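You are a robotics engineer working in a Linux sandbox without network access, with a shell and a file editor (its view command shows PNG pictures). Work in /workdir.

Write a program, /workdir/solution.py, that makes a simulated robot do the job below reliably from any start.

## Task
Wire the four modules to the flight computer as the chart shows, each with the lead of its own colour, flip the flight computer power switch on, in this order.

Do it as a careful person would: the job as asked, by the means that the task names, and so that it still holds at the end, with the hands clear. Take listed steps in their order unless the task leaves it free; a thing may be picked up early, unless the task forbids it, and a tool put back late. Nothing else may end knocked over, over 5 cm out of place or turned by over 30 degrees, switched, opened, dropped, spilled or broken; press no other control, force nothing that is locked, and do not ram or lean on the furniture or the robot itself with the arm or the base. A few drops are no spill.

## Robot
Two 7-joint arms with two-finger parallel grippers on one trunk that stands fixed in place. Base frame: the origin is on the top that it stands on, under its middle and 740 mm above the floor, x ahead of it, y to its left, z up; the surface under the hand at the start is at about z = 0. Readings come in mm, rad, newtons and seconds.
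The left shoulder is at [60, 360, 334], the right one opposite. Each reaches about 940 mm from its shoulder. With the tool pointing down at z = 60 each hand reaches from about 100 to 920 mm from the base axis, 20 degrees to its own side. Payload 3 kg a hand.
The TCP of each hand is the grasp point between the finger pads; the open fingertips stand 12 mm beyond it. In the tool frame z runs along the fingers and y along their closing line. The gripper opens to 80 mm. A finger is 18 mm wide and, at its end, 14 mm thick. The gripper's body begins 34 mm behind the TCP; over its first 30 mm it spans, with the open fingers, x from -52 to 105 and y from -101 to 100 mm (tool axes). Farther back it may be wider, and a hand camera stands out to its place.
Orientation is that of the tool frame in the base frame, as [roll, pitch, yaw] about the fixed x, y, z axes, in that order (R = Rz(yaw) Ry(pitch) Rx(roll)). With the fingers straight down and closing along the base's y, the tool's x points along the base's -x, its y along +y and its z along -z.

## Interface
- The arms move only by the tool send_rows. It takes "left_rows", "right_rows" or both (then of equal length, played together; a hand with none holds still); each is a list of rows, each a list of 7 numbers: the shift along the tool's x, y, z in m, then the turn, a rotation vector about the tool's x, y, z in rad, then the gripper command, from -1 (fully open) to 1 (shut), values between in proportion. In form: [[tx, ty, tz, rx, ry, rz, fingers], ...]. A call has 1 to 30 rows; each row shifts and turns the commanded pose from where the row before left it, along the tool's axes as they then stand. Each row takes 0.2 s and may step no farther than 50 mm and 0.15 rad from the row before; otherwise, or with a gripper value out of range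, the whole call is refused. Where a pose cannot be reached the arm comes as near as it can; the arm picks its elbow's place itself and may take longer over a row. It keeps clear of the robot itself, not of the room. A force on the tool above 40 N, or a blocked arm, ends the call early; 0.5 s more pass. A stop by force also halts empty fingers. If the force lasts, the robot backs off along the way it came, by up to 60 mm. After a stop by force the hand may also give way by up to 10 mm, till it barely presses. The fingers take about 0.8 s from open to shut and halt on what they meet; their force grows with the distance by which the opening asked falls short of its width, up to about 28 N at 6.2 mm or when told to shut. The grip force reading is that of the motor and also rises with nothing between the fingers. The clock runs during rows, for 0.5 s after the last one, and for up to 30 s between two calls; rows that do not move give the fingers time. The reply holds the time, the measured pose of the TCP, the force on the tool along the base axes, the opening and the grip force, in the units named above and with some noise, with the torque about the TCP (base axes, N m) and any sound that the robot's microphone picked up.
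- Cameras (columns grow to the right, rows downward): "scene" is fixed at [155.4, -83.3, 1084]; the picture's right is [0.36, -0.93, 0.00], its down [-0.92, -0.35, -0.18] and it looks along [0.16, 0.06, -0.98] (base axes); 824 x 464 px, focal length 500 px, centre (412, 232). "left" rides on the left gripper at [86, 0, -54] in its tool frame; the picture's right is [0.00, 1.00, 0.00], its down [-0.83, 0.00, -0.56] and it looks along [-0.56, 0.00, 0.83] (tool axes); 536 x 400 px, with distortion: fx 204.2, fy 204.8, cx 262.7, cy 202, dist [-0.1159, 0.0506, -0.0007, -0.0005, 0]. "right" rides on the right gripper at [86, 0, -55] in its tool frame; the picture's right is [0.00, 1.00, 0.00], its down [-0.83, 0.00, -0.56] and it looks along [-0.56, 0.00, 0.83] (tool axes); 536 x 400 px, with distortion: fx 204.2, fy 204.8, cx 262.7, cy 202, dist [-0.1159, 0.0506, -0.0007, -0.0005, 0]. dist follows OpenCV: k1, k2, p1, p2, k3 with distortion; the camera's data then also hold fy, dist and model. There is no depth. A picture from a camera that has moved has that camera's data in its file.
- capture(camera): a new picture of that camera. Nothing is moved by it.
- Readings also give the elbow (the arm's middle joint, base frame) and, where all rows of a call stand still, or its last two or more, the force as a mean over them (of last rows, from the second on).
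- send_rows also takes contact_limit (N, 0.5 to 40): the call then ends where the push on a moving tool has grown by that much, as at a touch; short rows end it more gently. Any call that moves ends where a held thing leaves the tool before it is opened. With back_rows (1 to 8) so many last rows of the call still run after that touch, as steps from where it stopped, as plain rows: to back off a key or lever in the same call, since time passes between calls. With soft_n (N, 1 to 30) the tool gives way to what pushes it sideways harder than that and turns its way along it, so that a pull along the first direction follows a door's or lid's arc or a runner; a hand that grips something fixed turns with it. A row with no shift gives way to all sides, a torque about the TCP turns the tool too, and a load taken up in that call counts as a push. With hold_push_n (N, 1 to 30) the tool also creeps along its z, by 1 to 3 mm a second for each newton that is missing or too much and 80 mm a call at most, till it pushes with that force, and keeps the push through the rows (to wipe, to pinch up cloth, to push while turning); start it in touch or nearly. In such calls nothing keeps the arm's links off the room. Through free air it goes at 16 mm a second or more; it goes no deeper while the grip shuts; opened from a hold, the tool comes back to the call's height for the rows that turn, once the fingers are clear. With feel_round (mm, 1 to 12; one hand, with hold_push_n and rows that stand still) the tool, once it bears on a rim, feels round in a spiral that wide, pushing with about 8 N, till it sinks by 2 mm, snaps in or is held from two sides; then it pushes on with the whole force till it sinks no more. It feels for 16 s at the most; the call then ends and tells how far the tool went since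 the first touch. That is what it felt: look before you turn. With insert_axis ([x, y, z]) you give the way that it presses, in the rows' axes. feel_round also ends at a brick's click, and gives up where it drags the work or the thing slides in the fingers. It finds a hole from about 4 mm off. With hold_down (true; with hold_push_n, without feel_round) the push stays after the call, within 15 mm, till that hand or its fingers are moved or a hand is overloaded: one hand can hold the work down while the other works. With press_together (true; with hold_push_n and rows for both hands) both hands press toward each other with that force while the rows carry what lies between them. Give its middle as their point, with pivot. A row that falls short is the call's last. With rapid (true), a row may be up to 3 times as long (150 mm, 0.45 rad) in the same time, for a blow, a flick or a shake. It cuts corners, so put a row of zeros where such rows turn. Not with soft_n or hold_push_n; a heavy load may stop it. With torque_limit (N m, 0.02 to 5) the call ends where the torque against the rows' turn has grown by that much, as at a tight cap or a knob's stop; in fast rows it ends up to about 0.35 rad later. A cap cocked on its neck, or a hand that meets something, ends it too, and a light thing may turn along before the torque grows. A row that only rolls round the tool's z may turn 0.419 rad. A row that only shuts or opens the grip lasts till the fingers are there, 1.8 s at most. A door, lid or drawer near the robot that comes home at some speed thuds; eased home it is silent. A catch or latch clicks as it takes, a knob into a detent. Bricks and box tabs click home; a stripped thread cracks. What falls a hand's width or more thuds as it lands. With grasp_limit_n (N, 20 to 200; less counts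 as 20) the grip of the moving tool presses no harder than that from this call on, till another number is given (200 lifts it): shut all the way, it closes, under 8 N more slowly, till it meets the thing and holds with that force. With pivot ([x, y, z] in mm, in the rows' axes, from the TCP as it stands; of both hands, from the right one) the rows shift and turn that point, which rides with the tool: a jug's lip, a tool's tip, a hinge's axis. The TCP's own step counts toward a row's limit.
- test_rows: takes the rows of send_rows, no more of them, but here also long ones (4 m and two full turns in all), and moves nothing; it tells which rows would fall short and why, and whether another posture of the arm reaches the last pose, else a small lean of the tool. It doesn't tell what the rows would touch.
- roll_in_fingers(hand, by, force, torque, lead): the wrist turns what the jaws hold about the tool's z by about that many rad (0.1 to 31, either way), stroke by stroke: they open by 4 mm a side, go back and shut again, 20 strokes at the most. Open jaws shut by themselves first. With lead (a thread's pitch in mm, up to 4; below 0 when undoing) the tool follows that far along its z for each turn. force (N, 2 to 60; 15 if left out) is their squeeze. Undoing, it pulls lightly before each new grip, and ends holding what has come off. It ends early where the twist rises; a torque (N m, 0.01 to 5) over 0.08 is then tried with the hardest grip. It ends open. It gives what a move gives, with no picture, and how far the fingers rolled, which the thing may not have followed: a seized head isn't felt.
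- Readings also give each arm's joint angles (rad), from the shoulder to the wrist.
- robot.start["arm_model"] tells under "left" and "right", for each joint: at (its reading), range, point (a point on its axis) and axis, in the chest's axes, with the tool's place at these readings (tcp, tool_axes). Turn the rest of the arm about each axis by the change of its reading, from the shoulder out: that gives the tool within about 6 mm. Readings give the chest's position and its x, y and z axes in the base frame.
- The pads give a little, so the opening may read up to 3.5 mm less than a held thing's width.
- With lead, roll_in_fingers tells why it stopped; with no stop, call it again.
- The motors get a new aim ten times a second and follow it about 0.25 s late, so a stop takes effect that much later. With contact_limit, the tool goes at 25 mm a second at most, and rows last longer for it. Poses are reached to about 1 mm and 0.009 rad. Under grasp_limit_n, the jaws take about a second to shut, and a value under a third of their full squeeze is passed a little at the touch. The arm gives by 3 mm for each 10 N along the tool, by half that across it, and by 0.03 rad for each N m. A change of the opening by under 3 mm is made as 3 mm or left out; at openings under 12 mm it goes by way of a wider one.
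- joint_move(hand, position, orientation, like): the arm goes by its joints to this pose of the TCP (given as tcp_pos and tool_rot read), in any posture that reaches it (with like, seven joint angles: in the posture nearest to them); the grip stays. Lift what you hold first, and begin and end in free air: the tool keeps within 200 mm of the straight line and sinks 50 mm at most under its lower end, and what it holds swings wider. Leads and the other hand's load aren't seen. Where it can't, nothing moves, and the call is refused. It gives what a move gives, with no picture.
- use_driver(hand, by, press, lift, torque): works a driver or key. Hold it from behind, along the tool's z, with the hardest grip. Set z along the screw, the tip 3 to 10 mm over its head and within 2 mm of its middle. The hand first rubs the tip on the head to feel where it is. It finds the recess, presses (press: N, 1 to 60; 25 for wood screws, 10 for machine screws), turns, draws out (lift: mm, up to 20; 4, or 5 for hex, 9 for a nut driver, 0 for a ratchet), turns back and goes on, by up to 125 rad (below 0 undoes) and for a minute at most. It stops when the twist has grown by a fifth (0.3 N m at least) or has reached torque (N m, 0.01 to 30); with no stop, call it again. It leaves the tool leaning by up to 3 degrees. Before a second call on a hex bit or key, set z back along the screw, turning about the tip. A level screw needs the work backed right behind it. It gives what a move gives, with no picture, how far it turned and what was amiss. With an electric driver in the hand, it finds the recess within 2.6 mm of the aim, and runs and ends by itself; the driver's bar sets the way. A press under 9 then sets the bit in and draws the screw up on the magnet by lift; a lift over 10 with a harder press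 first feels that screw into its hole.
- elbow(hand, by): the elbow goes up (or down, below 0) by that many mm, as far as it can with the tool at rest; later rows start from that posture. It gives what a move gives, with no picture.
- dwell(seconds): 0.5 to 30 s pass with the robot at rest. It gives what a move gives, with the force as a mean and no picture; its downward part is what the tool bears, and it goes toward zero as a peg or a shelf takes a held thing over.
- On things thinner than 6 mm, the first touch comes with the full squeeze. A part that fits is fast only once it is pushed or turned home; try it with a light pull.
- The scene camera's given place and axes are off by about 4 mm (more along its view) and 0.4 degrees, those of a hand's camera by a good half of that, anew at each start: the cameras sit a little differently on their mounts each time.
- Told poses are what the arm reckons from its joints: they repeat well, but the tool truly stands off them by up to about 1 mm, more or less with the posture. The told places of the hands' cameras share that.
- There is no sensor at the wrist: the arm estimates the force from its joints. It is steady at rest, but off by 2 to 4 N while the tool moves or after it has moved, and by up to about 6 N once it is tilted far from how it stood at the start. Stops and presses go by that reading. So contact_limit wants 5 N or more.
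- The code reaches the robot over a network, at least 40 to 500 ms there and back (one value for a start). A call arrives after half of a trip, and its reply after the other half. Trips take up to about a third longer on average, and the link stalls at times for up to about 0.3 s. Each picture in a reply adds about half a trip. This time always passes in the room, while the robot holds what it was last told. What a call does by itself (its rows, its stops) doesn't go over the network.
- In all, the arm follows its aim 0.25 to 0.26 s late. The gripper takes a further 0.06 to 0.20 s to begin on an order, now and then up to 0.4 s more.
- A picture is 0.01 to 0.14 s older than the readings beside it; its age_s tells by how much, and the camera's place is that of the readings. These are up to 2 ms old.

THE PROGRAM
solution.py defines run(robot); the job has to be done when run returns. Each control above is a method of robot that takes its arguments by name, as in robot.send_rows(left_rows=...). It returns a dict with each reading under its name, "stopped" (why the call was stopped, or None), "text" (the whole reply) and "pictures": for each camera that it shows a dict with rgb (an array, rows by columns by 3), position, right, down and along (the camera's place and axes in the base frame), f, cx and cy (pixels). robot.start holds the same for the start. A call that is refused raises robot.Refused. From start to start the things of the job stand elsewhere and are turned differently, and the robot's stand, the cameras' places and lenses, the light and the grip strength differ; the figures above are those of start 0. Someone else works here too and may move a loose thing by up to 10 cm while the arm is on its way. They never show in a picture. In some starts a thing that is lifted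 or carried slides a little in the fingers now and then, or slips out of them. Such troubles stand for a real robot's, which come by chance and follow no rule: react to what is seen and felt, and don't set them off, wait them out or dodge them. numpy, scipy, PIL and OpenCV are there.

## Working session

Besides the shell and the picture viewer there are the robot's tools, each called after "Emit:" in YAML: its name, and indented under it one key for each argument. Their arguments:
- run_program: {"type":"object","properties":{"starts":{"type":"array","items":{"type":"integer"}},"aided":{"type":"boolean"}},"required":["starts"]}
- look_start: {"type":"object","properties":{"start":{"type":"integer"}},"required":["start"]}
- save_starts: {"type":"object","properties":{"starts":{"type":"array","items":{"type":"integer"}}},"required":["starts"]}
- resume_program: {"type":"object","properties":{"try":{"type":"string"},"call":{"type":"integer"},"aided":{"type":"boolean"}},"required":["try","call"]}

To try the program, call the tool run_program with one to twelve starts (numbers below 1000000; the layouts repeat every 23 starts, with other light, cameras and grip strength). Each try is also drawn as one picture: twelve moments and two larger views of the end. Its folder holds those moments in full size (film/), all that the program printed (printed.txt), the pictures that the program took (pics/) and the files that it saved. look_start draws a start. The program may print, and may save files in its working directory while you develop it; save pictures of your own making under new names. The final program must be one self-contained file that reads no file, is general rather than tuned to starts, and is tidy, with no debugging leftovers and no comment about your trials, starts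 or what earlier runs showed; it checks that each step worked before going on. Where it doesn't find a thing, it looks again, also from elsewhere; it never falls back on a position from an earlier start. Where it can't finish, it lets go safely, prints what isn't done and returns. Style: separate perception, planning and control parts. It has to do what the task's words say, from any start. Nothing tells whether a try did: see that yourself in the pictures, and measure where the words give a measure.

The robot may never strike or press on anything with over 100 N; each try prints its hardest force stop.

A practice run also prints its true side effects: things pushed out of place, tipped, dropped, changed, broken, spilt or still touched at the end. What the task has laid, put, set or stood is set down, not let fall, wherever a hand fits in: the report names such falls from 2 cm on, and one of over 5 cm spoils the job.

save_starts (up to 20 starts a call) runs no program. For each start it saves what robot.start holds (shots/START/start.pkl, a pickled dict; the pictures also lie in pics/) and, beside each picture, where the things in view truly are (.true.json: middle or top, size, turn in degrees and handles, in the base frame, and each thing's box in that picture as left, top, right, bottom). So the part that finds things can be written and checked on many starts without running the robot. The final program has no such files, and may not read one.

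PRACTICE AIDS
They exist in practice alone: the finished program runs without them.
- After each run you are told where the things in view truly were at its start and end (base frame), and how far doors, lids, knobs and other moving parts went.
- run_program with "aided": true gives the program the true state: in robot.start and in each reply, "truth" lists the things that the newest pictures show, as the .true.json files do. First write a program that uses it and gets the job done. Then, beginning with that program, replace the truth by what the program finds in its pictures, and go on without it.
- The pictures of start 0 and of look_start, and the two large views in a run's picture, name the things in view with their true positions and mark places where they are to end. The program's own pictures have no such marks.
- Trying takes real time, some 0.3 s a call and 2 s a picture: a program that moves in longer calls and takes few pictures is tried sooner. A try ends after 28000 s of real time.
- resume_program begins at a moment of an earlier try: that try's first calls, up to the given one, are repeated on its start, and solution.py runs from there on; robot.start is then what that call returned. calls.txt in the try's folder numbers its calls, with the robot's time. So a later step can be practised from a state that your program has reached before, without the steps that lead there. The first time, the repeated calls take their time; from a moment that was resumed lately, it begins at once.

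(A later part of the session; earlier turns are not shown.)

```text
truly, at the end (base frame, mm): data lead middle [172.0, -97.0, 3.0]; plug middle [249.0, 17.0, 7.0], turned -60.0 degrees; plug middle [310.0, -91.0, 7.0], turned -60.0 degrees; data lead middle [342.0, -347.0, 3.0]; plug middle [445.0, -256.0, 7.0], turned -75.0 degrees; plug middle [477.0, -376.0, 7.0], turned -75.0 degrees; data lead middle [282.0, 328.0, 3.0]; plug middle [418.0, 304.0, 7.0], turned -127.0 degrees; plug middle [344.0, 205.0, 7.0], turned -127.0 degrees; data lead middle [301.0, -26.0, 4.0]; plug middle [430.0, -6.0, 7.0], turned -113.0 degrees; plug middle [381.0, -120.0, 7.0], turned -113.0 degrees; flight computer power switch middle [497.0, -70.0, 72.0], turned to -0.0 degrees (shut 0.0, open 50.0); brushless motor middle [764.0, 262.0, 178.0], turned 70.0 degrees; wiring chart middle [624.0, 0.0, 171.0], turned -90.0 degrees
truly, parts that move: flight computer power switch turns from 0 (shut) to 50 (open) degrees: -0 at the start, -0 to -0 on the way, -0 at the end
l 9.5 p [378.8  59.4 200. ] err [-1.2 -0.6  0. ] [-0.   0.1  0.1] F [-2.0, 1.6, 0.6] w 79.9 []
l 11.5 p [429.2  70.2 129.8] err [-0.8  0.2 -0.2] [-0.1 -0.1 -0. ] F [-2.4, 1.8, 1.2] w 79.9 []
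l 13.8 p [ 4.194e+02 -4.000e-01  1.498e+02] err [-0.6 -0.4 -0.2] [-0.1  0.1  0.2] F [-1.3, 2.3, 0.1] w 79.9 []
l 16.1 p [429.2 -70.5 130. ] err [-0.8 -0.5  0. ] [-0.2 -0.2  0.1] F [-1.7, 1.5, 0.3] w 79.9 []
l 19.2 p [ 4.087e+02 -3.000e-01  1.404e+02] err [-1.3 -0.3  0.4] [-0.2  0.1 -0. ] F [-1.4, 0.8, 1.0] w 79.9 []
l 21.0 p [ 4.495e+02 -3.000e-01  2.798e+02] err [-0.5 -0.3 -0.2] [-0.1  0.2  0. ] F [-2.0, 0.8, -0.8] w 79.9 []
l 24.0 p [409.  249.2 110.1] err [-1.  -0.8  0.1] [-0.1  0.1 -0.1] F [-1.7, 0.7, 1.2] w 79.9 []
l 25.5 p [387.4 302.7 158.8] err [  57.4 -147.3 -141.2] [ -0.1 -15.1  -0.1] F [-1.1, 1.9, 0.5] w 79.9 []
r 28.4 p [378.5 -59.8 200.8] err [-1.5  0.2  0.8] [-0.3  0.1  0.2] F [-2.7, 1.7, 1.4] w 79.9 []
r 30.4 p [429.1 -69.7 130.1] err [-0.9  0.3  0.1] [ 0.3  0.1 -0.2] F [-1.6, 0.3, -0.1] w 79.9 []
r 32.7 p [418.6   0.6 150.3] err [-1.4  0.6  0.3] [0.1 0.1 0.1] F [-2.5, 0.8, 0.1] w 79.9 []
r 35.0 p [428.4  70.3 130.5] err [-1.6  0.3  0.5] [0.2 0.3 0.1] F [-2.5, 0.0, 0.1] w 79.9 []
r 38.2 p [4.086e+02 2.000e-01 1.405e+02] err [-1.4  0.2  0.5] [0.2 0.  0.2] F [-2.0, 0.9, 1.3] w 79.9 []
r 40.8 p [ 408.6 -249.4  110.1] err [-1.4  0.6  0.1] [ 0.4 -0.2  0.2] F [-1.8, 0.3, 0.5] w 79.9 []
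r 42.5 p [ 387.1 -303.   159. ] err [  57.1  147.  -141. ] [  0.1 -15.2   0.2] F [-1.1, 1.9, 0.7] w 79.9 []

start 4: the program ran to its end; ended at 44 s after 32 calls; force stops 0; side effects: none; picture: runs/013_start4/film.png
truly, at the start (base frame, mm): data lead middle [286.0, 233.0, 3.0]; plug middle [418.0, 273.0, 7.0], turned -100.0 degrees; plug middle [396.0, 151.0, 7.0], turned -100.0 degrees; data lead middle [149.0, -187.0, 3.0]; plug middle [256.0, -101.0, 7.0], turned -78.0 degrees; plug middle [281.0, -223.0, 7.0], turned -78.0 degrees; data lead middle [287.0, 402.0, 3.0]; plug middle [419.0, 443.0, 7.0], turned -99.0 degrees; plug middle [399.0, 321.0, 7.0], turned -99.0 degrees; data lead middle [340.0, -11.0, 3.0]; plug middle [431.0, 92.0, 7.0], turned -68.0 degrees; plug middle [478.0, -23.0, 7.0], turned -68.0 degrees; flight computer power switch middle [497.0, 30.0, 72.0], turned to -0.0 degrees (shut 0.0, open 50.0); wiring chart middle [624.0, 100.0, 171.0], turned -90.0 degrees; propeller balancer test button middle [810.0, 118.0, 197.0], slid to -0.0 (shut 0.0, open 3.0); brushless motor middle [764.0, 362.0, 178.0], turned 70.0 degrees
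truly, at the end (base frame, mm): data lead middle [286.0, 233.0, 3.0]; plug middle [418.0, 273.0, 7.0], turned -100.0 degrees; plug middle [396.0, 151.0, 7.0], turned -100.0 degrees; data lead middle [149.0, -187.0, 3.0]; plug middle [256.0, -101.0, 7.0], turned -78.0 degrees; plug middle [281.0, -223.0, 7.0], turned -78.0 degrees; data lead middle [287.0, 402.0, 3.0]; plug middle [419.0, 443.0, 7.0], turned -99.0 degrees; plug middle [399.0, 321.0, 7.0], turned -99.0 degrees; data lead middle [340.0, -11.0, 3.0]; plug middle [431.0, 92.0, 7.0], turned -68.0 degrees; plug middle [478.0, -23.0, 7.0], turned -68.0 degrees; flight computer power switch middle [497.0, 30.0, 72.0], turned to -0.0 degrees (shut 0.0, open 50.0)
truly, parts that move: flight computer power switch turns from 0 (shut) to 50 (open) degrees: -0 at the start, -0 to -0 on the way, -0 at the end; propeller balancer test button slides from 0 (shut) to 3 (open) mm: -0 at the start, -0 to -0 on the way, -0 at the end
l 8.9 p [379.6 160.5 199.8] err [-0.4  0.5 -0.2] [ 0.3 -0.2 -0.1] F [-1.8, 1.9, -1.3] w 80.0 []
l 10.9 p [429.6 170.4 130.1] err [-0.4  0.4  0.1] [-0.1  0.2  0.1] F [-2.0, -0.7, -0.3] w 80.0 []
l 13.0 p [419.1 100.2 149.7] err [-0.9  0.2 -0.3] [ 0.  -0.1  0.2] F [-1.8, 2.4, -0.4] w 80.0 []
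l 15.1 p [430.1  30.7 130.2] err [0.1 0.7 0.2] [ 0.1 -0.2  0.2] F [-0.9, 1.0, -1.2] w 80.0 []
l 20.2 p [409.9 100.9 139.6] err [-0.1  0.9 -0.4] [-0.2 -0.1  0.2] F [-0.4, -1.6, -2.8] w 80.0 []
l 21.9 p [449.8 100.7 280.1] err [-0.2  0.7  0.1] [ 0.  -0.2  0.1] F [-0.2, -1.4, -3.7] w 80.0 []
l 24.4 p [409.2 349.9 109.6] err [-0.8 -0.1 -0.4] [-0.1 -0.2 -0.1] F [-1.3, -0.5, -0.6] w 80.0 []
l 26.4 p [328.4 450.6 300.1] err [-1.6  0.6  0.1] [-0.1 -0.2  0.3] F [-0.8, 1.7, -2.2] w 80.0 []
r 29.6 p [379.1  39.8 199.4] err [-0.9 -0.2 -0.6] [-0.2  0.3 -0.1] F [-0.4, 1.2, 1.3] w 80.0 []
r 31.6 p [429.2  29.9 129.3] err [-0.8 -0.1 -0.7] [0.  0.1 0. ] F [-0.8, 0.6, 0.6] w 80.0 []
r 33.7 p [419.3  99.6 150.1] err [-0.7 -0.4  0.1] [-0.  -0.2 -0.2] F [-1.1, 1.1, 1.4] w 80.0 []
r 35.8 p [429.3 170.  130.1] err [-0.7  0.   0.1] [ 0.2 -0.1 -0. ] F [-0.4, 0.0, 0.2] w 80.0 []
r 38.4 p [408.6  99.7 139.8] err [-1.4 -0.3 -0.2] [0.2 0.1 0.1] F [-0.6, 0.8, 1.2] w 80.0 []
r 40.7 p [ 409.2 -150.3  109.3] err [-0.8 -0.3 -0.7] [ 0.1  0.2 -0.1] F [-0.5, 0.5, 1.7] w 80.0 []
r 43.6 p [ 328.8 -450.4  298.9] err [-1.2 -0.4 -1.1] [ 0.1 -0.2  0.1] F [0.0, 0.9, 0.2] w 80.0 []

start 5: the program ran to its end; ended at 52 s after 32 calls; force stops 0; side effects: none; picture: runs/013_start5/film.png
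truly, at the start (base frame, mm): data lead middle [207.0, 36.0, 4.0]; plug middle [343.0, 58.0, 7.0], turned -107.0 degrees; plug middle [306.0, -60.0, 7.0], turned -108.0 degrees; data lead middle [361.0, -348.0, 3.0]; plug middle [466.0, -258.0, 7.0], turned -76.0 degrees; plug middle [496.0, -379.0, 7.0], turned -76.0 degrees; data lead middle [267.0, 206.0, 3.0]; plug middle [376.0, 291.0, 7.0], turned -79.0 degrees; plug middle [400.0, 169.0, 7.0], turned -79.0 degrees; data lead middle [206.0, -71.0, 3.0]; plug middle [329.0, -10.0, 7.0], turned -90.0 degrees; plug middle [328.0, -134.0, 7.0], turned -90.0 degrees; flight computer power switch middle [497.0, -70.0, 72.0], turned to -0.0 degrees (shut 0.0, open 50.0); brushless motor middle [764.0, 262.0, 178.0], turned 70.0 degrees; brushless motor middle [756.0, 182.0, 178.0], turned 110.0 degrees; black servo horn middle [890.0, 262.0, 202.0], turned to 25.0 degrees (shut -60.0, open 60.0)
truly, at the end (base frame, mm): data lead middle [207.0, 36.0, 4.0]; plug middle [343.0, 58.0, 7.0], turned -107.0 degrees; plug middle [306.0, -60.0, 7.0], turned -108.0 degrees; data lead middle [361.0, -348.0, 3.0]; plug middle [466.0, -258.0, 7.0], turned -76.0 degrees; plug middle [496.0, -379.0, 7.0], turned -76.0 degrees; data lead middle [267.0, 206.0, 3.0]; plug middle [376.0, 291.0, 7.0], turned -79.0 degrees; plug middle [400.0, 169.0, 7.0], turned -79.0 degrees; data lead middle [206.0, -71.0, 3.0]; plug middle [329.0, -10.0, 7.0], turned -90.0 degrees; plug middle [328.0, -134.0, 7.0], turned -90.0 degrees; flight computer power switch middle [497.0, -70.0, 72.0], turned to -0.0 degrees (shut 0.0, open 50.0); wiring chart middle [624.0, 0.0, 171.0], turned -90.0 degrees
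truly, parts that move: flight computer power switch turns from 0 (shut) to 50 (open) degrees: -0 at the start, -0 to -0 on the way, -0 at the end; black servo horn turns from -60 (shut) to 60 (open) degrees: 25 at the start, 25 to 25 on the way, 25 at the end
l 11.1 p [379.   59.1 199.6] err [-1.  -0.9 -0.4] [0.3 0.2 0.1] F [-2.4, -1.6, 2.2] w 80.1 []
l 13.2 p [429.9  69.8 129.6] err [-0.1 -0.2 -0.4] [0.1 0.1 0.1] F [-1.9, -1.5, 0.0] w 80.1 []
l 15.9 p [ 4.189e+02 -2.000e-01  1.491e+02] err [-1.1 -0.2 -0.9] [ 0.2 -0.3  0.1] F [-1.6, -0.4, -0.9] w 80.1 []
l 18.6 p [428.6 -70.5 129.1] err [-1.4 -0.5 -0.9] [0.1 0.  0.2] F [-2.8, -0.3, 1.6] w 80.1 []
l 22.0 p [ 4.089e+02 -4.000e-01  1.392e+02] err [-1.1 -0.4 -0.8] [ 0.2 -0.1 -0.2] F [-0.6, -1.7, -1.0] w 80.1 []
l 24.2 p [ 4.490e+02 -1.000e-01  2.795e+02] err [-1.  -0.1 -0.5] [-0.1  0.2  0. ] F [-4.2, -1.0, -1.0] w 80.1 []
l 27.9 p [409.  249.2 109.9] err [-1.  -0.8 -0.1] [-0.  -0.1 -0.1] F [-2.3, -2.5, 0.9] w 80.1 []
l 32.9 p [328.3 448.8 299.7] err [-1.7 -1.2 -0.3] [ 0.1 -0.2  0.2] F [-1.7, -1.5, 0.5] w 80.1 []
r 35.9 p [378.7 -59.6 199.8] err [-1.3  0.4 -0.2] [-0.5  0.1 -0.1] F [0.1, 1.2, -1.1] w 80.1 []
r 38.1 p [429.7 -70.3 129.6] err [-0.3 -0.3 -0.4] [0.1 0.2 0.1] F [-0.8, 3.0, 0.0] w 80.1 []
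r 40.8 p [ 4.193e+02 -3.000e-01  1.496e+02] err [-0.7 -0.3 -0.4] [-0.1 -0.1  0.1] F [-0.5, 1.2, -0.1] w 80.1 []
r 43.4 p [428.9  69.6 129.8] err [-1.1 -0.4 -0.2] [-0.1 -0.3 -0.3] F [0.9, 0.1, 0.2] w 80.1 []
r 46.9 p [4.091e+02 2.000e-01 1.397e+02] err [-0.9  0.2 -0.3] [-0.1 -0.   0.1] F [0.6, 1.4, 0.1] w 80.1 []
r 49.7 p [ 409.2 -250.6  109.7] err [-0.8 -0.6 -0.3] [ 0.  -0.2  0.1] F [-0.4, 2.2, 0.2] w 80.1 []
r 51.7 p [ 386.6 -304.4  159.7] err [  56.6  145.6 -140.3] [  0.4 -15.1   0.1] F [-1.4, 1.5, -0.7] w 80.1 []

start 6: the program ran to its end; ended at 49 s after 32 calls; force stops 0; side effects: none; picture: runs/013_start6/film.png
truly, at the start (base frame, mm): data lead middle [263.0, 140.0, 3.0]; plug middle [399.0, 159.0, 7.0], turned -109.0 degrees; plug middle [359.0, 42.0, 7.0], turned -109.0 degrees; data lead middle [330.0, -402.0, 3.0]; plug middle [415.0, -294.0, 7.0], turned -65.0 degrees; plug middle [467.0, -407.0, 7.0], turned -65.0 degrees; data lead middle [361.0, 369.0, 3.0]; plug middle [498.0, 362.0, 7.0], turned -120.0 degrees; plug middle [437.0, 254.0, 7.0], turned -120.0 degrees; data lead middle [264.0, -144.0, 3.0]; plug middle [370.0, -56.0, 7.0], turned -77.0 degrees; plug middle [398.0, -177.0, 7.0], turned -77.0 degrees; flight computer power switch middle [497.0, -70.0, 72.0], turned to -0.0 degrees (shut 0.0, open 50.0); brushless motor middle [764.0, 262.0, 178.0], turned 70.0 degrees; brushless motor middle [756.0, 182.0, 178.0], turned 110.0 degrees; propeller middle [880.0, -210.0, 168.0], turned -2.0 degrees
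truly, at the end (base frame, mm): data lead middle [263.0, 140.0, 3.0]; plug middle [399.0, 159.0, 7.0], turned -109.0 degrees; plug middle [359.0, 42.0, 7.0], turned -109.0 degrees; data lead middle [330.0, -402.0, 3.0]; plug middle [415.0, -294.0, 7.0], turned -65.0 degrees; plug middle [467.0, -407.0, 7.0], turned -65.0 degrees; data lead middle [361.0, 369.0, 3.0]; plug middle [498.0, 362.0, 7.0], turned -120.0 degrees; plug middle [437.0, 254.0, 7.0], turned -120.0 degrees; data lead middle [264.0, -144.0, 3.0]; plug middle [370.0, -56.0, 7.0], turned -77.0 degrees; plug middle [398.0, -177.0, 7.0], turned -77.0 degrees; flight computer power switch middle [497.0, -70.0, 72.0], turned to -0.0 degrees (shut 0.0, open 50.0); wiring chart middle [624.0, 0.0, 171.0], turned -90.0 degrees
truly, parts that move: flight computer power switch turns from 0 (shut) to 50 (open) degrees: -0 at the start, -0 to -0 on the way, -0 at the end
l 10.4 p [378.9  59.8 199.8] err [-1.1 -0.2 -0.2] [0.4 0.2 0.2] F [-1.5, -1.8, -0.3] w 80.0 []
l 12.5 p [429.6  69.7 129.4] err [-0.4 -0.3 -0.6] [-0.   0.3 -0.1] F [-0.1, -0.5, -1.2] w 80.0 []
l 14.9 p [ 4.192e+02 -1.000e-01  1.496e+02] err [-0.8 -0.1 -0.4] [ 0.1 -0.1 -0. ] F [-0.2, -2.2, -1.2] w 80.0 []
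l 17.3 p [429.5 -69.7 129.4] err [-0.5  0.3 -0.6] [-0.  -0.1  0.1] F [1.1, -0.7, 1.2] w 80.0 []
l 20.6 p [409.3  -0.6 140.1] err [-0.7 -0.6  0.1] [-0.2 -0.1  0.1] F [0.3, -1.0, -1.1] w 80.0 []
l 22.6 p [450.2   0.5 279.5] err [ 0.2  0.5 -0.5] [-0.   0.1  0.1] F [-0.6, 0.0, -1.5] w 80.0 []
l 26.0 p [409.  249.  110.1] err [-1.  -1.   0.1] [ 0.1 -0.1  0.1] F [-1.0, -0.5, 0.6] w 80.0 []
l 31.1 p [329.5 449.6 299.8] err [-0.5 -0.4 -0.2] [-0.1 -0.1  0.3] F [0.6, -1.5, 0.0] w 80.0 []
r 34.0 p [378.7 -59.8 199.9] err [-1.3  0.2 -0.1] [-0.5 -0.   0.1] F [1.0, -1.7, 0.0] w 80.0 []
r 36.1 p [428.6 -70.4 129.6] err [-1.4 -0.4 -0.4] [ 0.3 -0.   0.2] F [1.5, -1.9, -0.3] w 80.0 []
r 38.5 p [ 4.188e+02 -1.000e-01  1.502e+02] err [-1.2 -0.1  0.2] [ 0.2 -0.2 -0. ] F [-0.1, -0.3, -0.2] w 80.0 []
r 40.9 p [428.5  69.8 129.9] err [-1.5 -0.2 -0.1] [-0.  -0.2 -0.1] F [0.2, -3.6, 1.4] w 80.0 []
r 44.1 p [4.083e+02 2.000e-01 1.390e+02] err [-1.7  0.2 -1. ] [0.2 0.1 0. ] F [1.2, 0.0, 3.1] w 80.0 []
r 46.7 p [ 408.7 -250.4  109.7] err [-1.3 -0.4 -0.3] [ 0.4 -0.2  0.2] F [1.3, -0.5, 0.7] w 80.0 []
r 48.4 p [ 387.  -304.7  159.5] err [  57.   145.3 -140.5] [  0.3 -15.1   0. ] F [1.2, -0.9, 1.9] w 80.0 []

start 7: the program ran to its end; ended at 51 s after 32 calls; force stops 0; side effects: none; picture: runs/013_start7/film.png
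truly, at the start (base frame, mm): data lead middle [211.0, 156.0, 5.0]; plug middle [337.0, 211.0, 7.0], turned -93.0 degrees; plug middle [331.0, 87.0, 7.0], turned -91.0 degrees; data lead middle [256.0, -223.0, 3.0]; plug middle [386.0, -178.0, 7.0], turned -98.0 degrees; plug middle [369.0, -301.0, 7.0], turned -98.0 degrees; data lead middle [268.0, 203.0, 3.0]; plug middle [372.0, 311.0, 7.0], turned -68.0 degrees; plug middle [387.0, 192.0, 7.0], turned -61.0 degrees; data lead middle [289.0, 69.0, 3.0]; plug middle [427.0, 63.0, 7.0], turned -117.0 degrees; plug middle [366.0, -44.0, 7.0], turned -120.0 degrees; flight computer power switch middle [497.0, -20.0, 72.0], turned to -0.0 degrees (shut 0.0, open 50.0); brushless motor middle [764.0, 312.0, 178.0], turned 70.0 degrees; brushless motor middle [756.0, 232.0, 178.0], turned 110.0 degrees; wiring chart middle [624.0, 50.0, 171.0], turned -90.0 degrees
truly, at the end (base frame, mm): data lead middle [211.0, 156.0, 5.0]; plug middle [337.0, 211.0, 7.0], turned -93.0 degrees; plug middle [331.0, 87.0, 7.0], turned -91.0 degrees; data lead middle [256.0, -223.0, 3.0]; plug middle [386.0, -178.0, 7.0], turned -98.0 degrees; plug middle [369.0, -301.0, 7.0], turned -98.0 degrees; data lead middle [268.0, 203.0, 3.0]; plug middle [372.0, 311.0, 7.0], turned -68.0 degrees; plug middle [387.0, 192.0, 7.0], turned -61.0 degrees; data lead middle [289.0, 69.0, 3.0]; plug middle [427.0, 63.0, 7.0], turned -117.0 degrees; plug middle [366.0, -44.0, 7.0], turned -120.0 degrees; flight computer power switch middle [497.0, -20.0, 72.0], turned to -0.0 degrees (shut 0.0, open 50.0)
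truly, parts that move: flight computer power switch turns from 0 (shut) to 50 (open) degrees: -0 at the start, -0 to -0 on the way, -0 at the end; propeller balancer test button slides from 0 (shut) to 3 (open) mm: -0 at the start, -0 to -0 on the way, -0 at the end
l 9.9 p [379.6 109.7 200. ] err [-0.4 -0.3  0. ] [0.4 0.1 0.1] F [-1.4, -0.5, 0.2] w 80.0 []
l 12.0 p [429.8 120.8 129.7] err [-0.2  0.8 -0.3] [-0.1  0.1 -0.2] F [-1.3, -1.4, 0.3] w 80.0 []
l 14.3 p [419.5  49.9 150.3] err [-0.5 -0.1  0.3] [-0.1 -0.1 -0. ] F [0.1, -0.3, -0.5] w 80.0 []
l 16.8 p [430.  -19.8 130.1] err [0.  0.2 0.1] [-0.1  0.2 -0.2] F [-0.6, 0.1, -0.6] w 80.0 []
l 21.0 p [410.1  50.6 140. ] err [0.1 0.6 0. ] [-0.2 -0.1 -0.1] F [-1.6, -0.2, -1.7] w 80.0 []
l 23.0 p [449.7  50.7 280. ] err [-0.3  0.7  0. ] [-0.2 -0.2  0.2] F [-2.2, 2.0, -0.2] w 80.0 []
l 27.3 p [409.3 299.8 108.8] err [-0.7 -0.2 -1.2] [-0.2  0.1 -0.3] F [-2.4, 0.2, 1.2] w 80.0 []
l 30.4 p [328.8 449.9 299.1] err [-1.2 -0.1 -0.9] [-0.1 -0.1  0.2] F [-1.7, -0.3, 0.2] w 80.0 []
r 33.6 p [380.2 -10.  200.5] err [0.2 0.  0.5] [-0.2  0.3  0.1] F [-0.7, 0.7, 0.6] w 80.0 []
r 35.7 p [429.7 -20.2 130.1] err [-0.3 -0.2  0.1] [-0.1  0.1 -0.1] F [1.0, -0.1, 0.7] w 80.0 []
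r 38.0 p [419.5  50.  150.8] err [-0.5  0.   0.8] [0.1 0.1 0. ] F [2.7, -0.2, -0.9] w 80.0 []
r 40.6 p [430.2 120.5 129.6] err [ 0.2  0.5 -0.4] [-0.1  0.   0.1] F [-0.3, -1.0, 2.0] w 80.0 []
r 43.7 p [409.9  50.2 140.3] err [-0.1  0.2  0.3] [ 0.1  0.1 -0. ] F [-0.5, 0.4, -0.5] w 80.0 []
r 46.3 p [ 410.1 -199.7  110.3] err [0.1 0.3 0.3] [ 0.  -0.3  0.2] F [1.5, 1.4, -1.3] w 80.0 []
r 50.7 p [ 330.8 -449.6  299.8] err [ 0.8  0.4 -0.2] [ 0.1 -0.1  0.1] F [0.1, -0.1, 0.5] w 80.0 []

start 8: the program ran to its end; ended at 42 s after 32 calls; force stops 0; side effects: none; picture: runs/013_start8/film.png
truly, at the start (base frame, mm): data lead middle [276.0, -28.0, 3.0]; plug middle [395.0, 40.0, 7.0], turned -87.0 degrees; plug middle [402.0, -83.0, 7.0], turned -87.0 degrees; data lead middle [134.0, -152.0, 3.0]; plug middle [270.0, -136.0, 7.0], turned -110.0 degrees; plug middle [227.0, -253.0, 7.0], turned -110.0 degrees; data lead middle [277.0, 293.0, 3.0]; plug middle [369.0, 396.0, 7.0], turned -69.0 degrees; plug middle [414.0, 280.0, 7.0], turned -69.0 degrees; data lead middle [353.0, -162.0, 3.0]; plug middle [488.0, -121.0, 7.0], turned -106.0 degrees; plug middle [455.0, -241.0, 7.0], turned -106.0 degrees; flight computer power switch middle [497.0, -70.0, 72.0], turned to -0.0 degrees (shut 0.0, open 50.0); wiring chart middle [624.0, 0.0, 171.0], turned -90.0 degrees; brushless motor middle [764.0, 262.0, 178.0], turned 70.0 degrees; propeller middle [880.0, -210.0, 168.0], turned -2.0 degrees
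truly, at the end (base frame, mm): data lead middle [276.0, -28.0, 3.0]; plug middle [395.0, 40.0, 7.0], turned -87.0 degrees; plug middle [402.0, -83.0, 7.0], turned -87.0 degrees; data lead middle [134.0, -152.0, 3.0]; plug middle [270.0, -136.0, 7.0], turned -110.0 degrees; plug middle [227.0, -253.0, 7.0], turned -110.0 degrees; data lead middle [277.0, 293.0, 3.0]; plug middle [369.0, 396.0, 7.0], turned -69.0 degrees; plug middle [414.0, 280.0, 7.0], turned -69.0 degrees; data lead middle [353.0, -162.0, 3.0]; plug middle [488.0, -121.0, 7.0], turned -106.0 degrees; plug middle [455.0, -241.0, 7.0], turned -106.0 degrees; flight computer power switch middle [497.0, -70.0, 72.0], turned to -0.0 degrees (shut 0.0, open 50.0); brushless motor middle [764.0, 262.0, 178.0], turned 70.0 degrees; wiring chart middle [624.0, 0.0, 171.0], turned -90.0 degrees
truly, parts that move: flight computer power switch turns from 0 (shut) to 50 (open) degrees: -0 at the start, -0 to -0 on the way, -0 at the end
l 9.7 p [378.8  59.4 199.8] err [-1.2 -0.6 -0.2] [ 0.2  0.1 -0. ] F [-0.5, 1.4, 0.6] w 80.0 []
l 11.8 p [429.6  69.8 129.8] err [-0.4 -0.2 -0.2] [-0.2  0.1  0.1] F [-0.9, -0.9, 1.9] w 80.0 []
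l 13.9 p [419.2  -0.6 149.8] err [-0.8 -0.6 -0.2] [-0.1  0.1  0.1] F [0.2, 1.3, 0.4] w 80.0 []
l 16.1 p [429.8 -70.4 129.7] err [-0.2 -0.4 -0.3] [-0.3 -0.1  0.1] F [0.9, 0.5, 0.4] w 80.0 []
l 19.0 p [409.9  -0.9 140.7] err [-0.1 -0.9  0.7] [-0.2  0.1 -0.1] F [0.0, -0.6, -0.6] w 80.0 []
l 20.8 p [4.494e+02 3.000e-01 2.799e+02] err [-0.6  0.3 -0.1] [-0.1  0.1 -0.1] F [0.6, 0.4, -0.3] w 80.0 []
l 23.7 p [409.2 249.1 109.6] err [-0.8 -0.9 -0.4] [-0.2 -0.2  0.1] F [0.3, -0.1, -0.2] w 80.0 []
l 25.1 p [387.9 302.6 158.9] err [  57.9 -147.4 -141.1] [ -0.3 -15.1  -0.1] F [0.3, -1.0, 0.7] w 80.0 []
r 27.9 p [378.6 -60.  199.6] err [-1.4  0.  -0.4] [-0.4 -0.1 -0.2] F [0.6, -0.4, 1.1] w 80.0 []
r 29.9 p [429.3 -69.6 129.5] err [-0.7  0.4 -0.5] [-0.1 -0.3  0.1] F [-0.2, 0.0, 2.1] w 80.0 []
r 32.1 p [4.189e+02 3.000e-01 1.496e+02] err [-1.1  0.3 -0.4] [-0.  -0.2  0.1] F [-0.2, -0.4, 0.8] w 80.0 []
r 34.3 p [429.1  69.7 129.9] err [-0.9 -0.3 -0.1] [ 0.1  0.  -0.1] F [-0.6, -0.6, 0.4] w 80.0 []
r 37.4 p [4.089e+02 2.000e-01 1.396e+02] err [-1.1  0.2 -0.4] [0.2 0.1 0.2] F [-1.1, -0.4, 2.5] w 80.0 []
r 40.0 p [ 408.8 -249.6  108.9] err [-1.2  0.4 -1.1] [ 0.1 -0.3  0.2] F [-0.2, 0.5, 2.7] w 80.0 []
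r 41.7 p [ 387.2 -304.2  159.8] err [  57.2  145.8 -140.2] [  0.2 -15.    0.2] F [-1.6, 1.1, 1.6] w 80.0 []

start 9: the program ran to its end; ended at 44 s after 32 calls; force stops 0; side effects: none; picture: runs/013_start9/film.png
truly, at the start (base frame, mm): data lead middle [196.0, 164.0, 3.0]; plug middle [316.0, 230.0, 7.0], turned -88.0 degrees; plug middle [321.0, 106.0, 7.0], turned -88.0 degrees; data lead middle [157.0, -178.0, 3.0]; plug middle [279.0, -115.0, 7.0], turned -89.0 degrees; plug middle [281.0, -239.0, 7.0], turned -89.0 degrees; data lead middle [299.0, 380.0, 3.0]; plug middle [422.0, 440.0, 7.0], turned -91.0 degrees; plug middle [421.0, 316.0, 7.0], turned -91.0 degrees; data lead middle [243.0, -52.0, 3.0]; plug middle [340.0, 36.0, 7.0], turned -70.0 degrees; plug middle [383.0, -81.0, 7.0], turned -70.0 degrees; flight computer power switch middle [497.0, 30.0, 72.0], turned to -0.0 degrees (shut 0.0, open 50.0); wiring chart middle [624.0, 100.0, 171.0], turned -90.0 degrees; brushless motor middle [764.0, 362.0, 178.0], turned 70.0 degrees; brushless motor middle [756.0, 282.0, 178.0], turned 110.0 degrees
truly, at the end (base frame, mm): data lead middle [196.0, 164.0, 3.0]; plug middle [316.0, 230.0, 7.0], turned -88.0 degrees; plug middle [321.0, 106.0, 7.0], turned -88.0 degrees; data lead middle [157.0, -178.0, 3.0]; plug middle [279.0, -115.0, 7.0], turned -89.0 degrees; plug middle [281.0, -239.0, 7.0], turned -89.0 degrees; data lead middle [299.0, 380.0, 3.0]; plug middle [422.0, 440.0, 7.0], turned -91.0 degrees; plug middle [421.0, 316.0, 7.0], turned -91.0 degrees; data lead middle [243.0, -52.0, 3.0]; plug middle [340.0, 36.0, 7.0], turned -70.0 degrees; plug middle [383.0, -81.0, 7.0], turned -70.0 degrees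; flight computer power switch middle [497.0, 30.0, 72.0], turned to -0.0 degrees (shut 0.0, open 50.0)
truly, parts that move: flight computer power switch turns from 0 (shut) to 50 (open) degrees: -0 at the start, -0 to -0 on the way, -0 at the end
l 8.4 p [379.  160.3 200.1] err [-1.   0.3  0.1] [ 0.2 -0.1 -0.1] F [0.0, -0.1, 0.5] w 80.0 []
l 10.4 p [429.5 170.7 129.6] err [-0.5  0.7 -0.4] [-0.2  0.1 -0.1] F [0.9, -0.6, 0.9] w 80.0 []
l 12.5 p [419.3 100.9 150.2] err [-0.7  0.9  0.2] [-0.1 -0.1  0.1] F [1.4, 0.2, -0.6] w 80.0 []
l 14.6 p [429.6  31.  130.1] err [-0.4  1.   0.1] [0.1 0.  0.1] F [-0.1, -1.1, 0.4] w 80.0 []
l 19.4 p [409.2 100.5 139.7] err [-0.8  0.5 -0.3] [-0.2 -0.1  0.1] F [0.4, 0.0, 0.4] w 80.0 []
l 21.2 p [448.9 100.9 280.4] err [-1.1  0.9  0.4] [-0.2  0.1  0.2] F [1.5, 0.8, -0.3] w 80.0 []
l 24.5 p [409.1 350.3 109.5] err [-0.9  0.3 -0.5] [-0.1 -0.1 -0.1] F [1.0, -1.6, -0.3] w 80.0 []
l 26.4 p [328.1 451.  299.6] err [-1.9  1.  -0.4] [-0.2 -0.4  0.3] F [0.7, -1.4, -0.8] w 80.0 []
r 29.8 p [378.8  39.9 199.4] err [-1.2 -0.1 -0.6] [-0.   0.2 -0.1] F [0.4, -1.8, -1.4] w 80.0 []
r 31.7 p [428.8  29.7 129.5] err [-1.2 -0.3 -0.5] [ 0.2 -0.1  0.2] F [0.0, -1.4, 0.1] w 80.0 []
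r 33.9 p [418.6 100.1 149.5] err [-1.4  0.1 -0.5] [-0.3  0.1  0.1] F [0.0, -0.5, -0.4] w 80.0 []
r 36.0 p [428.3 169.8 129.7] err [-1.7 -0.2 -0.3] [ 0.   0.1 -0.2] F [0.1, -1.0, 0.5] w 80.0 []
r 38.6 p [409.5 100.  139.9] err [-0.5  0.  -0.1] [-0.2  0.2 -0.2] F [1.0, -1.8, 0.2] w 80.0 []
r 40.9 p [ 409.1 -150.2  109.1] err [-0.9 -0.2 -0.9] [ 0.4 -0.2  0.1] F [1.2, -0.5, -0.8] w 80.0 []
r 43.8 p [ 328.3 -449.8  299. ] err [-1.7  0.2 -1. ] [ 0.1 -0.1 -0. ] F [0.6, -1.8, 0.4] w 80.0 []

start 10: the program ran to its end; ended at 42 s after 32 calls; force stops 0; side effects: none; picture: runs/013_start10/film.png
truly, at the start (base frame, mm): data lead middle [223.0, 73.0, 3.0]; plug middle [326.0, 165.0, 7.0], turned -75.0 degrees; plug middle [358.0, 45.0, 7.0], turned -75.0 degrees; data lead middle [259.0, -380.0, 3.0]; plug middle [352.0, -278.0, 7.0], turned -69.0 degrees; plug middle [396.0, -394.0, 7.0], turned -69.0 degrees; data lead middle [301.0, 145.0, 4.0]; plug middle [395.0, 245.0, 7.0], turned -70.0 degrees; plug middle [437.0, 128.0, 7.0], turned -70.0 degrees; data lead middle [295.0, -201.0, 3.0]; plug middle [412.0, -130.0, 7.0], turned -85.0 degrees; plug middle [422.0, -254.0, 7.0], turned -85.0 degrees; flight computer power switch middle [497.0, -70.0, 72.0], turned to -0.0 degrees (shut 0.0, open 50.0); brushless motor middle [756.0, 182.0, 178.0], turned 110.0 degrees; brushless motor middle [764.0, 262.0, 178.0], turned 70.0 degrees; wiring chart middle [624.0, 0.0, 171.0], turned -90.0 degrees
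truly, at the end (base frame, mm): data lead middle [223.0, 73.0, 3.0]; plug middle [326.0, 165.0, 7.0], turned -75.0 degrees; plug middle [358.0, 45.0, 7.0], turned -75.0 degrees; data lead middle [259.0, -380.0, 3.0]; plug middle [352.0, -278.0, 7.0], turned -69.0 degrees; plug middle [396.0, -394.0, 7.0], turned -69.0 degrees; data lead middle [301.0, 145.0, 4.0]; plug middle [395.0, 245.0, 7.0], turned -70.0 degrees; plug middle [437.0, 128.0, 7.0], turned -70.0 degrees; data lead middle [295.0, -201.0, 3.0]; plug middle [412.0, -130.0, 7.0], turned -85.0 degrees; plug middle [422.0, -254.0, 7.0], turned -85.0 degrees; flight computer power switch middle [497.0, -70.0, 72.0], turned to -0.0 degrees (shut 0.0, open 50.0); wiring chart middle [624.0, 0.0, 171.0], turned -90.0 degrees
truly, parts that move: flight computer power switch turns from 0 (shut) to 50 (open) degrees: -0 at the start, -0 to -0 on the way, -0 at the end
l 9.0 p [379.4  60.1 199.4] err [-0.6  0.1 -0.6] [0.3 0.  0.1] F [-0.1, -0.4, -0.8] w 80.1 []
l 11.0 p [429.1  70.7 129.6] err [-0.9  0.7 -0.4] [ 0.1  0.  -0. ] F [-0.8, -0.2, -1.2] w 80.1 []
l 13.1 p [ 4.196e+02 -3.000e-01  1.490e+02] err [-0.4 -0.3 -1. ] [0.1 0.1 0.1] F [0.2, 0.2, -1.5] w 80.1 []
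l 15.1 p [429.4 -69.8 129.2] err [-0.6  0.2 -0.8] [ 0.3 -0.2  0.2] F [1.8, 0.3, 0.5] w 80.1 []
l 17.9 p [4.095e+02 2.000e-01 1.393e+02] err [-0.5  0.2 -0.7] [-0.2 -0.2 -0. ] F [1.2, 0.3, 0.5] w 80.1 []
l 19.6 p [ 4.494e+02 -3.000e-01  2.796e+02] err [-0.6 -0.3 -0.4] [0.1 0.1 0.1] F [1.1, -0.1, -1.4] w 80.1 []
l 22.7 p [408.8 249.6 109.2] err [-1.2 -0.4 -0.8] [ 0.1 -0.1 -0.2] F [0.6, -0.1, 0.1] w 80.1 []
l 26.8 p [327.9 449.1 299.4] err [-2.1 -0.9 -0.6] [-0.1 -0.3 -0.1] F [0.3, -1.4, -1.4] w 80.1 []
r 29.6 p [379.1 -59.7 200.3] err [-0.9  0.3  0.3] [-0.3 -0.   0.2] F [1.1, -0.3, -0.8] w 80.1 []
r 31.6 p [429.1 -70.  130.1] err [-0.9  0.   0.1] [ 0.  -0.2  0. ] F [1.3, 0.1, -1.1] w 80.1 []
r 33.6 p [ 4.192e+02 -2.000e-01  1.501e+02] err [-0.8 -0.2  0.1] [-0.2 -0.1 -0. ] F [2.2, 0.4, -0.5] w 80.1 []
r 35.7 p [429.2  69.9 129.6] err [-0.8 -0.1 -0.4] [ 0.2 -0.1 -0. ] F [1.8, -0.3, -0.3] w 80.1 []
r 38.6 p [4.092e+02 3.000e-01 1.403e+02] err [-0.8  0.3  0.3] [ 0.2 -0.   0. ] F [2.6, -0.4, -2.1] w 80.1 []
r 40.9 p [ 409.2 -250.3  109.8] err [-0.8 -0.3 -0.2] [ 0.1 -0.2  0.1] F [2.3, 0.3, -1.2] w 80.1 []
r 42.3 p [ 388.2 -303.7  158.7] err [  58.2  146.3 -141.3] [  0.2 -14.8   0.1] F [2.1, 0.3, -1.4] w 80.1 []

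start 11: the program ran to its end; ended at 41 s after 32 calls; force stops 0; side effects: none; picture: runs/013_start11/film.png
truly, at the start (base frame, mm): data lead middle [151.0, -27.0, 3.0]; plug middle [265.0, 45.0, 8.0], turned -89.0 degrees; plug middle [280.0, -72.0, 7.0], turned -80.0 degrees; data lead middle [330.0, -274.0, 3.0]; plug middle [465.0, -251.0, 7.0], turned -108.0 degrees; plug middle [428.0, -370.0, 7.0], turned -108.0 degrees; data lead middle [168.0, 109.0, 4.0]; plug middle [235.0, 230.0, 7.0], turned -56.0 degrees; plug middle [304.0, 127.0, 7.0], turned -58.0 degrees; data lead middle [244.0, -94.0, 4.0]; plug middle [362.0, -26.0, 7.0], turned -86.0 degrees; plug middle [370.0, -150.0, 7.0], turned -86.0 degrees; flight computer power switch middle [497.0, -70.0, 72.0], turned to -0.0 degrees (shut 0.0, open 50.0); wiring chart middle [624.0, 0.0, 171.0], turned -90.0 degrees; brushless motor middle [764.0, 262.0, 178.0], turned 70.0 degrees; servo middle [880.0, 260.0, 179.0], turned 10.0 degrees
truly, at the end (base frame, mm): data lead middle [151.0, -27.0, 3.0]; plug middle [265.0, 45.0, 8.0], turned -89.0 degrees; plug middle [280.0, -72.0, 7.0], turned -80.0 degrees; data lead middle [330.0, -274.0, 3.0]; plug middle [465.0, -251.0, 7.0], turned -108.0 degrees; plug middle [428.0, -370.0, 7.0], turned -108.0 degrees; data lead middle [168.0, 109.0, 4.0]; plug middle [235.0, 230.0, 7.0], turned -56.0 degrees; plug middle [304.0, 127.0, 7.0], turned -58.0 degrees; data lead middle [244.0, -94.0, 4.0]; plug middle [362.0, -26.0, 7.0], turned -86.0 degrees; plug middle [370.0, -150.0, 7.0], turned -86.0 degrees; flight computer power switch middle [497.0, -70.0, 72.0], turned to -0.0 degrees (shut 0.0, open 50.0); brushless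 motor middle [764.0, 262.0, 178.0], turned 70.0 degrees; wiring chart middle [624.0, 0.0, 171.0], turned -90.0 degrees
truly, parts that move: flight computer power switch turns from 0 (shut) to 50 (open) degrees: -0 at the start, -0 to -0 on the way, -0 at the end
l 9.5 p [379.1  59.5 199.3] err [-0.9 -0.5 -0.7] [0. 0. 0.] F [-0.3, 1.6, -1.7] w 80.0 []
l 11.5 p [429.2  69.5 129.3] err [-0.8 -0.5 -0.7] [ 0.  -0.1 -0.1] F [0.4, -1.4, -1.5] w 80.0 []
l 13.8 p [419.3  -0.7 149.4] err [-0.7 -0.7 -0.6] [-0.1  0.1  0.1] F [1.7, 2.2, 0.1] w 80.0 []
l 15.9 p [429.3 -70.1 130.1] err [-0.7 -0.1  0.1] [ 0.2 -0.1  0.2] F [2.0, 1.4, 0.5] w 80.0 []
l 18.7 p [ 4.085e+02 -4.000e-01  1.397e+02] err [-1.5 -0.4 -0.3] [ 0.  -0.2  0.1] F [-0.2, 1.8, 1.1] w 80.0 []
l 20.4 p [448.9   0.  279.5] err [-1.1  0.  -0.5] [0.1 0.  0.2] F [0.3, 1.2, 0.5] w 80.0 []
l 23.4 p [409.4 249.1 109.7] err [-0.6 -0.9 -0.3] [-0.1  0.2 -0.2] F [1.8, -0.4, -0.2] w 80.0 []
l 24.8 p [387.4 303.  158.6] err [  57.4 -147.  -141.4] [ -0.3 -15.2  -0.1] F [0.2, -0.9, -0.9] w 80.0 []
r 27.6 p [378.5 -60.2 199.6] err [-1.5 -0.2 -0.4] [-0.4  0.1  0. ] F [3.0, 0.8, 0.2] w 80.0 []
r 29.6 p [428.8 -70.5 129. ] err [-1.2 -0.5 -1. ] [-0.2  0.2  0.1] F [0.1, 1.5, 1.4] w 80.0 []
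r 31.7 p [4.185e+02 1.000e-01 1.491e+02] err [-1.5  0.1 -0.9] [-0.1 -0.1  0. ] F [0.3, 0.6, -1.3] w 80.0 []
r 33.9 p [429.   69.9 129. ] err [-1.  -0.1 -1. ] [-0.1  0.1  0.1] F [1.9, 1.7, -1.6] w 80.0 []
r 37.0 p [ 4.092e+02 -3.000e-01  1.395e+02] err [-0.8 -0.3 -0.5] [-0.   0.1  0.1] F [0.6, 1.7, -0.2] w 80.0 []
r 39.3 p [ 409.1 -250.5  109.3] err [-0.9 -0.5 -0.7] [-0.2 -0.2 -0.2] F [1.5, 1.2, 0.1] w 80.0 []
r 40.7 p [ 387.1 -304.3  159.7] err [  57.1  145.7 -140.3] [  0.  -14.9   0.2] F [1.6, 1.0, -0.1] w 80.0 []
```

```bash
cd /workdir; ls runs
```

```text
002_start1
004_start0
005_start5
006_start0
007_start0
008_start0
009_start0
010_start0
011_start0
012_start0
013_start0
013_start1
013_start10
013_start11
013_start2
013_start3
013_start4
013_start5
013_start6
013_start7
013_start8
013_start9
```

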